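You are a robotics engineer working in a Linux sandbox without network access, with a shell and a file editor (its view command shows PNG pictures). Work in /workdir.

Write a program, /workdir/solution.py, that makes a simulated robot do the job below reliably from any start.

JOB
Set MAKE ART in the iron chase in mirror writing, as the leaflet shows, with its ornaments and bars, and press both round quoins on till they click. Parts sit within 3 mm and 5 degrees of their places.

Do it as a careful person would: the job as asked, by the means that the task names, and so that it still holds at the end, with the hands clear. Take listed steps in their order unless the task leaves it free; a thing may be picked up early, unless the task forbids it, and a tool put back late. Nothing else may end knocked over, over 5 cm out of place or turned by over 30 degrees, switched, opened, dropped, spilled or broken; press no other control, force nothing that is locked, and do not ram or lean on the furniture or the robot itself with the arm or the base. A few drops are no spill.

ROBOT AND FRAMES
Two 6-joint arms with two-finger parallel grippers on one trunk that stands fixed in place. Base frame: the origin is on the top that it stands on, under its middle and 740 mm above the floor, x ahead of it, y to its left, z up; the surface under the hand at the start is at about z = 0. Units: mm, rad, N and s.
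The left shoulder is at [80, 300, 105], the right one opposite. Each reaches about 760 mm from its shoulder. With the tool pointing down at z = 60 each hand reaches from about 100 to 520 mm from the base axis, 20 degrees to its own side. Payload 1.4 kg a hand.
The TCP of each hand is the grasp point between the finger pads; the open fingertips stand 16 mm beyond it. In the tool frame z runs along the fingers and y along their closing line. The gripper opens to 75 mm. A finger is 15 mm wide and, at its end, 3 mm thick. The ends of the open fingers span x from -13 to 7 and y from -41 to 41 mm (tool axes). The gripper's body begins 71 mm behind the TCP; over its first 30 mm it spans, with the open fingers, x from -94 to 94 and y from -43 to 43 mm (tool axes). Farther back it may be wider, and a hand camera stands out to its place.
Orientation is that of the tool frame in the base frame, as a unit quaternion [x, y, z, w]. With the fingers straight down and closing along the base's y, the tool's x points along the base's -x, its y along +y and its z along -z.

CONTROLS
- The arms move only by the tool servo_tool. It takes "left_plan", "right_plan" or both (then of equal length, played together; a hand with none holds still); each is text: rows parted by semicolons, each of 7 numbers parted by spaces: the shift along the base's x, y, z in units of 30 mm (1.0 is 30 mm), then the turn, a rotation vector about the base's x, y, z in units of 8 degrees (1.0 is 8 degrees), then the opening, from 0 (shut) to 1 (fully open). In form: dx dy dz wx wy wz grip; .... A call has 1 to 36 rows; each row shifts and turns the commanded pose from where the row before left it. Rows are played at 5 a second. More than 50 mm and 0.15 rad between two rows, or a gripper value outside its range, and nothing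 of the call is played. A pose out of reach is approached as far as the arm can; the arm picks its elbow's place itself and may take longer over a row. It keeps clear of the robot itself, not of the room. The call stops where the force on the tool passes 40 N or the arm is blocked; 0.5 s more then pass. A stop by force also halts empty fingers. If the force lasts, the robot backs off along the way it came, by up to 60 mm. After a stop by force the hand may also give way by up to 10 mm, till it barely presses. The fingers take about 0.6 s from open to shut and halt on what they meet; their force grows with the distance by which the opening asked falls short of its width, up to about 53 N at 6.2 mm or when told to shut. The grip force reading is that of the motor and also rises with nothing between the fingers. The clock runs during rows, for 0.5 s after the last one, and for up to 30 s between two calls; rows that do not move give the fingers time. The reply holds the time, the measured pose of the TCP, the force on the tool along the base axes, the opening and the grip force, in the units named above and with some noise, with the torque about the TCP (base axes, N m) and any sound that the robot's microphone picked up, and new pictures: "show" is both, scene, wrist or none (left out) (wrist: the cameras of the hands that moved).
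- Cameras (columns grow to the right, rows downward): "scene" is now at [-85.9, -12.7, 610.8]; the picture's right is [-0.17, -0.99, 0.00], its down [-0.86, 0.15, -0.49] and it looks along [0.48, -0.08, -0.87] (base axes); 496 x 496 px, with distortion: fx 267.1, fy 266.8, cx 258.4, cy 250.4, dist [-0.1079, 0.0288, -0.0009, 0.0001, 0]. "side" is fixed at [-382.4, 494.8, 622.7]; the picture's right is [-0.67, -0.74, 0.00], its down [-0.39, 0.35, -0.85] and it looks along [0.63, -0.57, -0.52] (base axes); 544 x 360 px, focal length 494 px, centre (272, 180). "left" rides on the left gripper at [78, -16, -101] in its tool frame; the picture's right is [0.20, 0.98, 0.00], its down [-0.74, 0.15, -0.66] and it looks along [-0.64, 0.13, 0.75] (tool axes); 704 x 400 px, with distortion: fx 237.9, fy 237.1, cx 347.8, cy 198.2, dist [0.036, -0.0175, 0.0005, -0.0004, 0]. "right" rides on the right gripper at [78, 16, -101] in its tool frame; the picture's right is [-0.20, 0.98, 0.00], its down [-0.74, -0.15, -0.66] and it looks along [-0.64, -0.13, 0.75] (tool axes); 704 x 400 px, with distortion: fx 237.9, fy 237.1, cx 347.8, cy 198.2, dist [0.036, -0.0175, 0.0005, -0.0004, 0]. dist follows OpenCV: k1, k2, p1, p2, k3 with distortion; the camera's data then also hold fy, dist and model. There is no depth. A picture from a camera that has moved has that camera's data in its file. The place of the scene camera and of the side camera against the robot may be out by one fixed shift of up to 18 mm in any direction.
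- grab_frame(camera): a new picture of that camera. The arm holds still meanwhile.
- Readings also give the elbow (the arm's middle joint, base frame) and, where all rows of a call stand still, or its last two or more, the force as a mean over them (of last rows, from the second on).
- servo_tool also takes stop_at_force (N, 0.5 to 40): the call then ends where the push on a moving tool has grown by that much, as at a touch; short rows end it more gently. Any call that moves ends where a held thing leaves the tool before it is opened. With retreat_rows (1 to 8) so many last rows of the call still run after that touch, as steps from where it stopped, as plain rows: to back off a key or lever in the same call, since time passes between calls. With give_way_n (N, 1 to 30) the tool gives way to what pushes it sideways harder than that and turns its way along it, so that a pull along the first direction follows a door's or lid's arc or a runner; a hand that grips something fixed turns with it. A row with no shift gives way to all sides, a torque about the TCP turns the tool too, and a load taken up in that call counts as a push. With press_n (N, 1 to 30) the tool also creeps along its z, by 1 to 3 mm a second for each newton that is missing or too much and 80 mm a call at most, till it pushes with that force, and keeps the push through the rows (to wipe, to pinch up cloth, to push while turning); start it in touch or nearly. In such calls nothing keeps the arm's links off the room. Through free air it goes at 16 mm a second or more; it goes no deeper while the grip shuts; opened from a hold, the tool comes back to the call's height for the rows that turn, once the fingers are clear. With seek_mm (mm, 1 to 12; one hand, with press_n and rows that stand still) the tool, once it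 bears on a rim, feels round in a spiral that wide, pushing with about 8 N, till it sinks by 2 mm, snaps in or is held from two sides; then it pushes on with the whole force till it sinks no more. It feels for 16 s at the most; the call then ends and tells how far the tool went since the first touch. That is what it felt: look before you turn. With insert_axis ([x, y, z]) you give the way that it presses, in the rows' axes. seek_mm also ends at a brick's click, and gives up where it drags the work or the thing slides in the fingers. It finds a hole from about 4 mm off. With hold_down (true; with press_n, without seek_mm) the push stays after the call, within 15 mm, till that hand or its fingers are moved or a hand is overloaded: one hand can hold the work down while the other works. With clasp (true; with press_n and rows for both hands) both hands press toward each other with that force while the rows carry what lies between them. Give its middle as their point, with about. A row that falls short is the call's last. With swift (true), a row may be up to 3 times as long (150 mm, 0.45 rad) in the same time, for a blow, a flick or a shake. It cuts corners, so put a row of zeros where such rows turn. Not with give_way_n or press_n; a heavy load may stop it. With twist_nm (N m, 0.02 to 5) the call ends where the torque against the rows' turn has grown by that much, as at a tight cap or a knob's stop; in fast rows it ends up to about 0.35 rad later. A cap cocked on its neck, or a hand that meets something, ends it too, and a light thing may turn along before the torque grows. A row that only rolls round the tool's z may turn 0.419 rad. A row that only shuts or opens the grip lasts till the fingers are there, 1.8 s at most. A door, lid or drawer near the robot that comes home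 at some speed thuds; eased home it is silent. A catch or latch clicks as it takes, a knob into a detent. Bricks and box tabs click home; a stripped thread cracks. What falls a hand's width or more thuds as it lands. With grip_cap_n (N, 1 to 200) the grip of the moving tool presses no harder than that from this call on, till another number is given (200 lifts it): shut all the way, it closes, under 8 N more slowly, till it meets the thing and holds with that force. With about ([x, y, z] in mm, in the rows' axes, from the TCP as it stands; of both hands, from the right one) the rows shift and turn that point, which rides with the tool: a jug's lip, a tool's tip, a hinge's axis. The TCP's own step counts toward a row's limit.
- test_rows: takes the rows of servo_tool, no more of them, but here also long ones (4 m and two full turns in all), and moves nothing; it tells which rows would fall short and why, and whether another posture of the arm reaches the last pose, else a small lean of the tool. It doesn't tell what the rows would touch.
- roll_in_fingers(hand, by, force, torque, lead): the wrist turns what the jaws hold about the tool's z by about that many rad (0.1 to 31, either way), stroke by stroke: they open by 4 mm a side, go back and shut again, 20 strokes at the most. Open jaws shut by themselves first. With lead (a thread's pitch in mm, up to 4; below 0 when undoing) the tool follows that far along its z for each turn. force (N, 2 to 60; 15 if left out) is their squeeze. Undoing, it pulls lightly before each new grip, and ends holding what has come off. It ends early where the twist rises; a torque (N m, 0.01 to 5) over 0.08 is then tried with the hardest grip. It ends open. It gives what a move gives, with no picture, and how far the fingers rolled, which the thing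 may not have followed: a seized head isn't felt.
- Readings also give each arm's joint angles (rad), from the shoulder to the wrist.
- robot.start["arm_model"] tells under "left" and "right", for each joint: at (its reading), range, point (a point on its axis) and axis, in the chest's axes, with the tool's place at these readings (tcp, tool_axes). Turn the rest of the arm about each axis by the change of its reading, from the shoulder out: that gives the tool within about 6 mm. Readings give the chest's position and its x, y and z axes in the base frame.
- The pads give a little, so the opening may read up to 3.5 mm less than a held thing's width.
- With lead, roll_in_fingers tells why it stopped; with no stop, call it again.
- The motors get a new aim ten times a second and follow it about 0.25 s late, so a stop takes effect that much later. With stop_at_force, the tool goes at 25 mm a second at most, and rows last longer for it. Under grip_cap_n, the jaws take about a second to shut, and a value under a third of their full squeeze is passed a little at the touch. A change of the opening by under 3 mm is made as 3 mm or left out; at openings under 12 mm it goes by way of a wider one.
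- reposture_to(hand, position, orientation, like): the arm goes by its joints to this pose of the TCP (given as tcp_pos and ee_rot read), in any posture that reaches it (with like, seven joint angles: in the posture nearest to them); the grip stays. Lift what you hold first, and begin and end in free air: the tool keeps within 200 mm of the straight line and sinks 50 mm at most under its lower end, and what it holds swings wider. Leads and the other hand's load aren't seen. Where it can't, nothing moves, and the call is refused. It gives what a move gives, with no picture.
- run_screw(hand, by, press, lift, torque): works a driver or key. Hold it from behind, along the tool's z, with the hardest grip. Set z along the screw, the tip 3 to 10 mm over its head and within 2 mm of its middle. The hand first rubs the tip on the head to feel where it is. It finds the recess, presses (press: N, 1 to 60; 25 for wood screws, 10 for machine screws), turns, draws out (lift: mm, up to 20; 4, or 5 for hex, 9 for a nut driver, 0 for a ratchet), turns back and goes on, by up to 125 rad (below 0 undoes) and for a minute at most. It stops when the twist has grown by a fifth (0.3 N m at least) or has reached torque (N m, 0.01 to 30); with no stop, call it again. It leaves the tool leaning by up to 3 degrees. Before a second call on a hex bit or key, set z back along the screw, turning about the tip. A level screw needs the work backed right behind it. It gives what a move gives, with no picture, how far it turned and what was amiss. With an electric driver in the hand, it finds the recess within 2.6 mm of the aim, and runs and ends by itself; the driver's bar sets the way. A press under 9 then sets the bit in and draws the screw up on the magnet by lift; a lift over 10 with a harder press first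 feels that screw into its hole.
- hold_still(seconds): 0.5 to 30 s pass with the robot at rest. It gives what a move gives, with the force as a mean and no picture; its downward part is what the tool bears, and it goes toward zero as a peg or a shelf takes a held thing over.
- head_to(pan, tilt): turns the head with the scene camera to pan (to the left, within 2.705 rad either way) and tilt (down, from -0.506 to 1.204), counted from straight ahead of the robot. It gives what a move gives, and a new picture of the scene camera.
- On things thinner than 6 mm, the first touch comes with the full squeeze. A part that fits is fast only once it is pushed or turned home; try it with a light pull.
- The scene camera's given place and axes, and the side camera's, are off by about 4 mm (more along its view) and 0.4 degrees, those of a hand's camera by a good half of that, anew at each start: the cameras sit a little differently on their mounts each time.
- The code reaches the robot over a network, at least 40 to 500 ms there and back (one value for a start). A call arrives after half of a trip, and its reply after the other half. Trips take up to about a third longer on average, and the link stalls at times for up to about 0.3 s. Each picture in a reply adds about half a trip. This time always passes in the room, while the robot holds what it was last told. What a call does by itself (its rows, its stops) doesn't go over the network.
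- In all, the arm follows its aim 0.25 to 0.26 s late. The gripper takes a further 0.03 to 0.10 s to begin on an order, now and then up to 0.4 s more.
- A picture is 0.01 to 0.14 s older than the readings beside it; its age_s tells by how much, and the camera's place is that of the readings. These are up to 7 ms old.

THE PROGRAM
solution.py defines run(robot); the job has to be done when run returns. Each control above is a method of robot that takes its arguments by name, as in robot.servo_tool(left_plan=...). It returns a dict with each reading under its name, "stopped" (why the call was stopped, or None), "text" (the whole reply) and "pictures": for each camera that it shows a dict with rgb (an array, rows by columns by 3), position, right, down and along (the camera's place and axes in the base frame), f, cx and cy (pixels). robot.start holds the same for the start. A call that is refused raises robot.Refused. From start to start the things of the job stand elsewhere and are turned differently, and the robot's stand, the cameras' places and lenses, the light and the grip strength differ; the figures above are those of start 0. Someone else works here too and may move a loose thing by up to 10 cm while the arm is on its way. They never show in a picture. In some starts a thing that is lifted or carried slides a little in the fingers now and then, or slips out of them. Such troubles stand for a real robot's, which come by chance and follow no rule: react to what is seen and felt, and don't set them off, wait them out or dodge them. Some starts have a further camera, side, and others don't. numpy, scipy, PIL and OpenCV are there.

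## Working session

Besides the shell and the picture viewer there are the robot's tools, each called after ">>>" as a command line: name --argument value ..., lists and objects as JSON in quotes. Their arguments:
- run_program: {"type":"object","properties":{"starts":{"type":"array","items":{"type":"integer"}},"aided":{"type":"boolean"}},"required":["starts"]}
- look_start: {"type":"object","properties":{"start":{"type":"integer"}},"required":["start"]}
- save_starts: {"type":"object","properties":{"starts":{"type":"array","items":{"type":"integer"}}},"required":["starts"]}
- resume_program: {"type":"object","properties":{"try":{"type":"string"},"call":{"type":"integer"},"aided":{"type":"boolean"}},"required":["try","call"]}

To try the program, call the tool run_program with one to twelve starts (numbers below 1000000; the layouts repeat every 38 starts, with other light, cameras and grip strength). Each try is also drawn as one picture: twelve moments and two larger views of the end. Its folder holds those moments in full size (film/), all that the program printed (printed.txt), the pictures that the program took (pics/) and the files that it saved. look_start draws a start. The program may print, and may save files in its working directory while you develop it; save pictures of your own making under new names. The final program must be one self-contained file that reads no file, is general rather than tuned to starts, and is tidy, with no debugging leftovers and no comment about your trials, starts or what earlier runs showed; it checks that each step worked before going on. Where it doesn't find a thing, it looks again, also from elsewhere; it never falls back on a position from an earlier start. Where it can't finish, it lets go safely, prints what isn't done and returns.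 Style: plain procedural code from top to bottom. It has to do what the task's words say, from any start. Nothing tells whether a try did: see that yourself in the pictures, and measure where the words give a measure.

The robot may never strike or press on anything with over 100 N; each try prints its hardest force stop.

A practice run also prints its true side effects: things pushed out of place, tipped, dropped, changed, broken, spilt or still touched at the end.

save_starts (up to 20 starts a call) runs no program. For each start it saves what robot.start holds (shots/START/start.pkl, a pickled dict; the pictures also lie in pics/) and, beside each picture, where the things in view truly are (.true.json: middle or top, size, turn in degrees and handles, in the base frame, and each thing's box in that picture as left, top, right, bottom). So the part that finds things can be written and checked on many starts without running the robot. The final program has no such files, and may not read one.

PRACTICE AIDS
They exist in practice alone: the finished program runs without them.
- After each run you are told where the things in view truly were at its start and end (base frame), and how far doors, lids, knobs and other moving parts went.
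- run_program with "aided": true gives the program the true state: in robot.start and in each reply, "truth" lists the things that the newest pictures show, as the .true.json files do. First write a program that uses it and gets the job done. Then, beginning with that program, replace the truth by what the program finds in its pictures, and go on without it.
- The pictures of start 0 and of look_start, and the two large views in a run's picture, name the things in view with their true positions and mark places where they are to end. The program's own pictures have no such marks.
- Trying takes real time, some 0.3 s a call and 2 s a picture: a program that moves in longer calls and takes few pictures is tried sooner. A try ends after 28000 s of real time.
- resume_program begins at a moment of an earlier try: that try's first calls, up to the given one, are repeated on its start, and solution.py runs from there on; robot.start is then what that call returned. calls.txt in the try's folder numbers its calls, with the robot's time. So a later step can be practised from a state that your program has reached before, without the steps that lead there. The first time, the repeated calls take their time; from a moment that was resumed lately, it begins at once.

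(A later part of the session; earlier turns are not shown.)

View /tmp/c076.png

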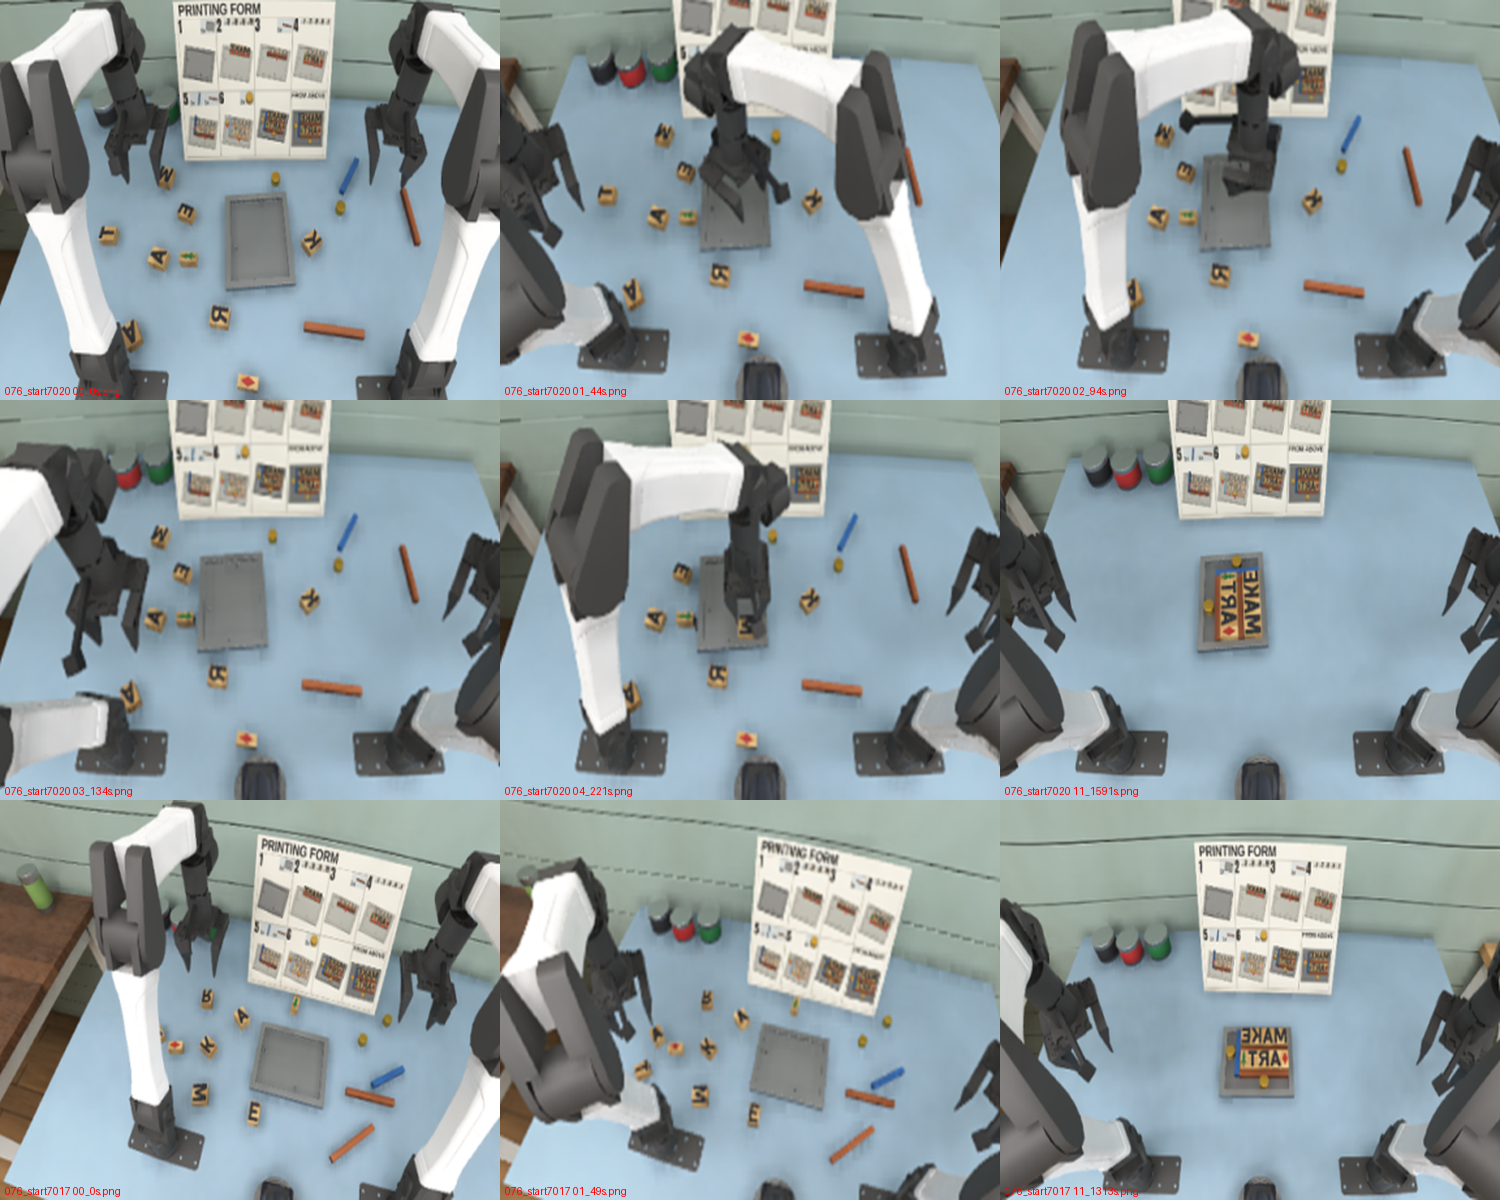

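View /tmp/e076.png

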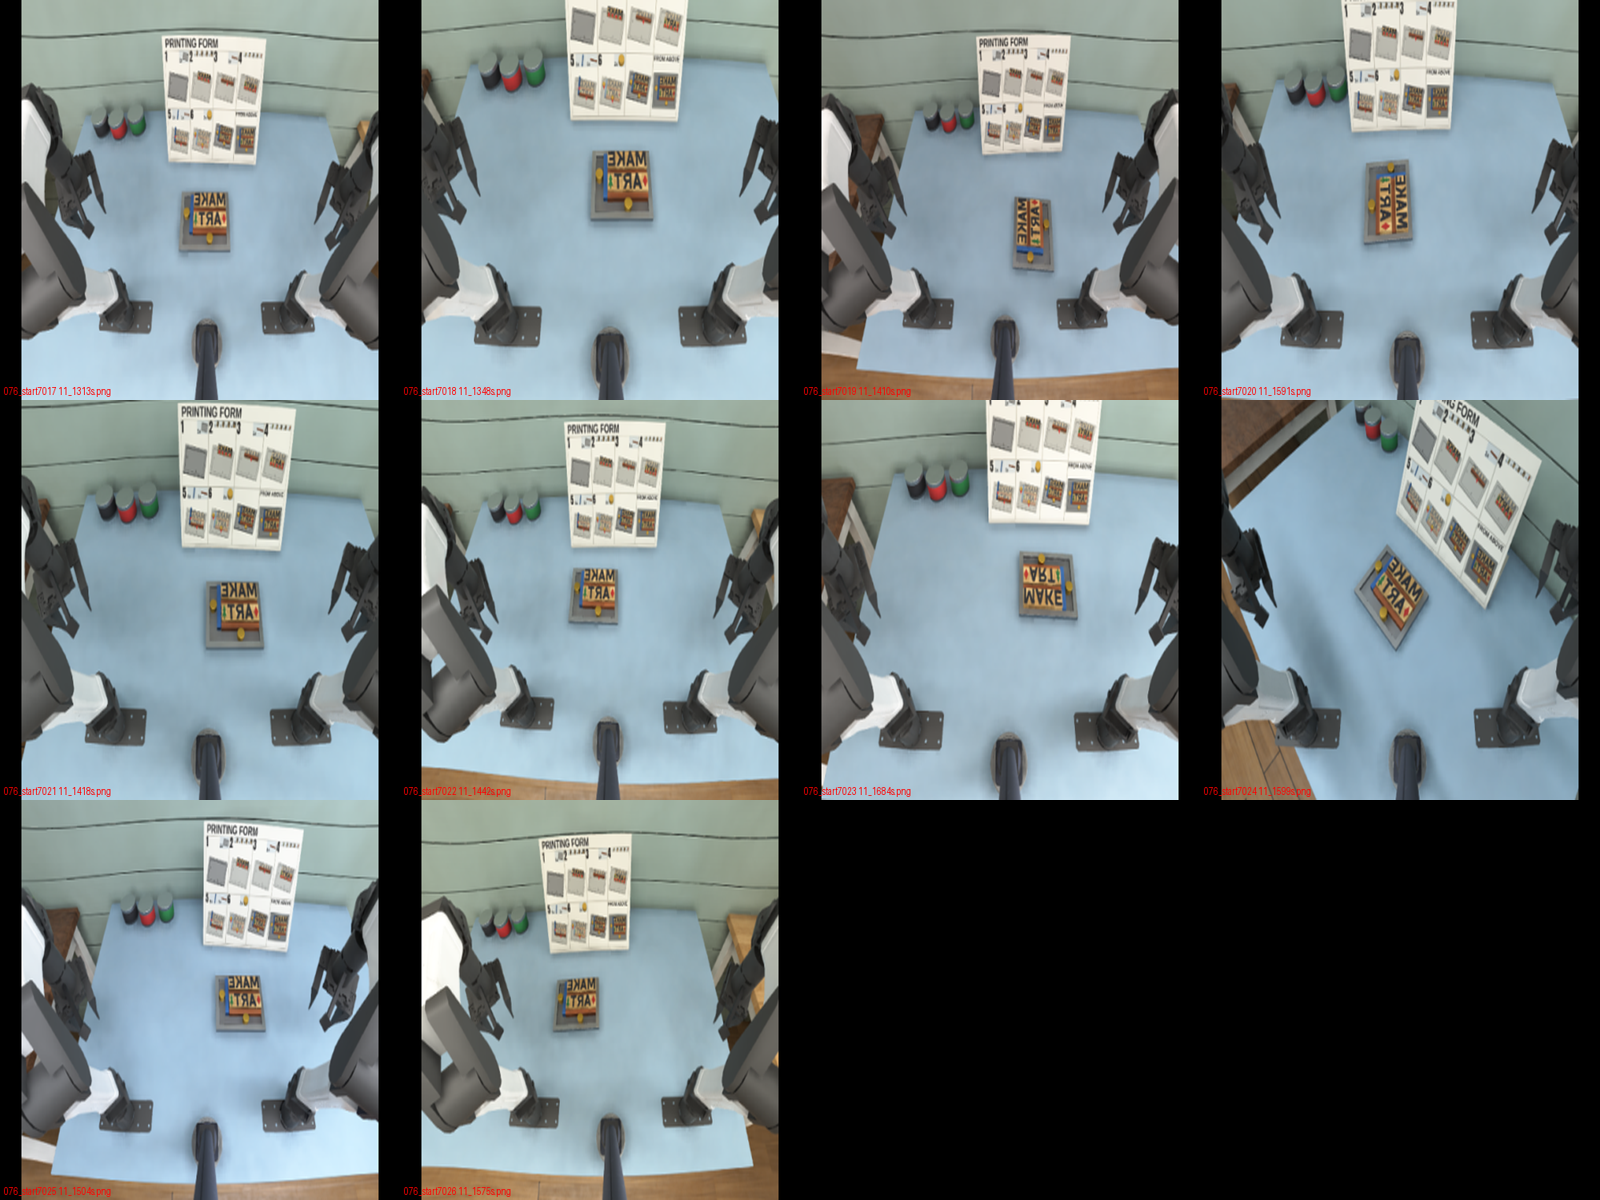

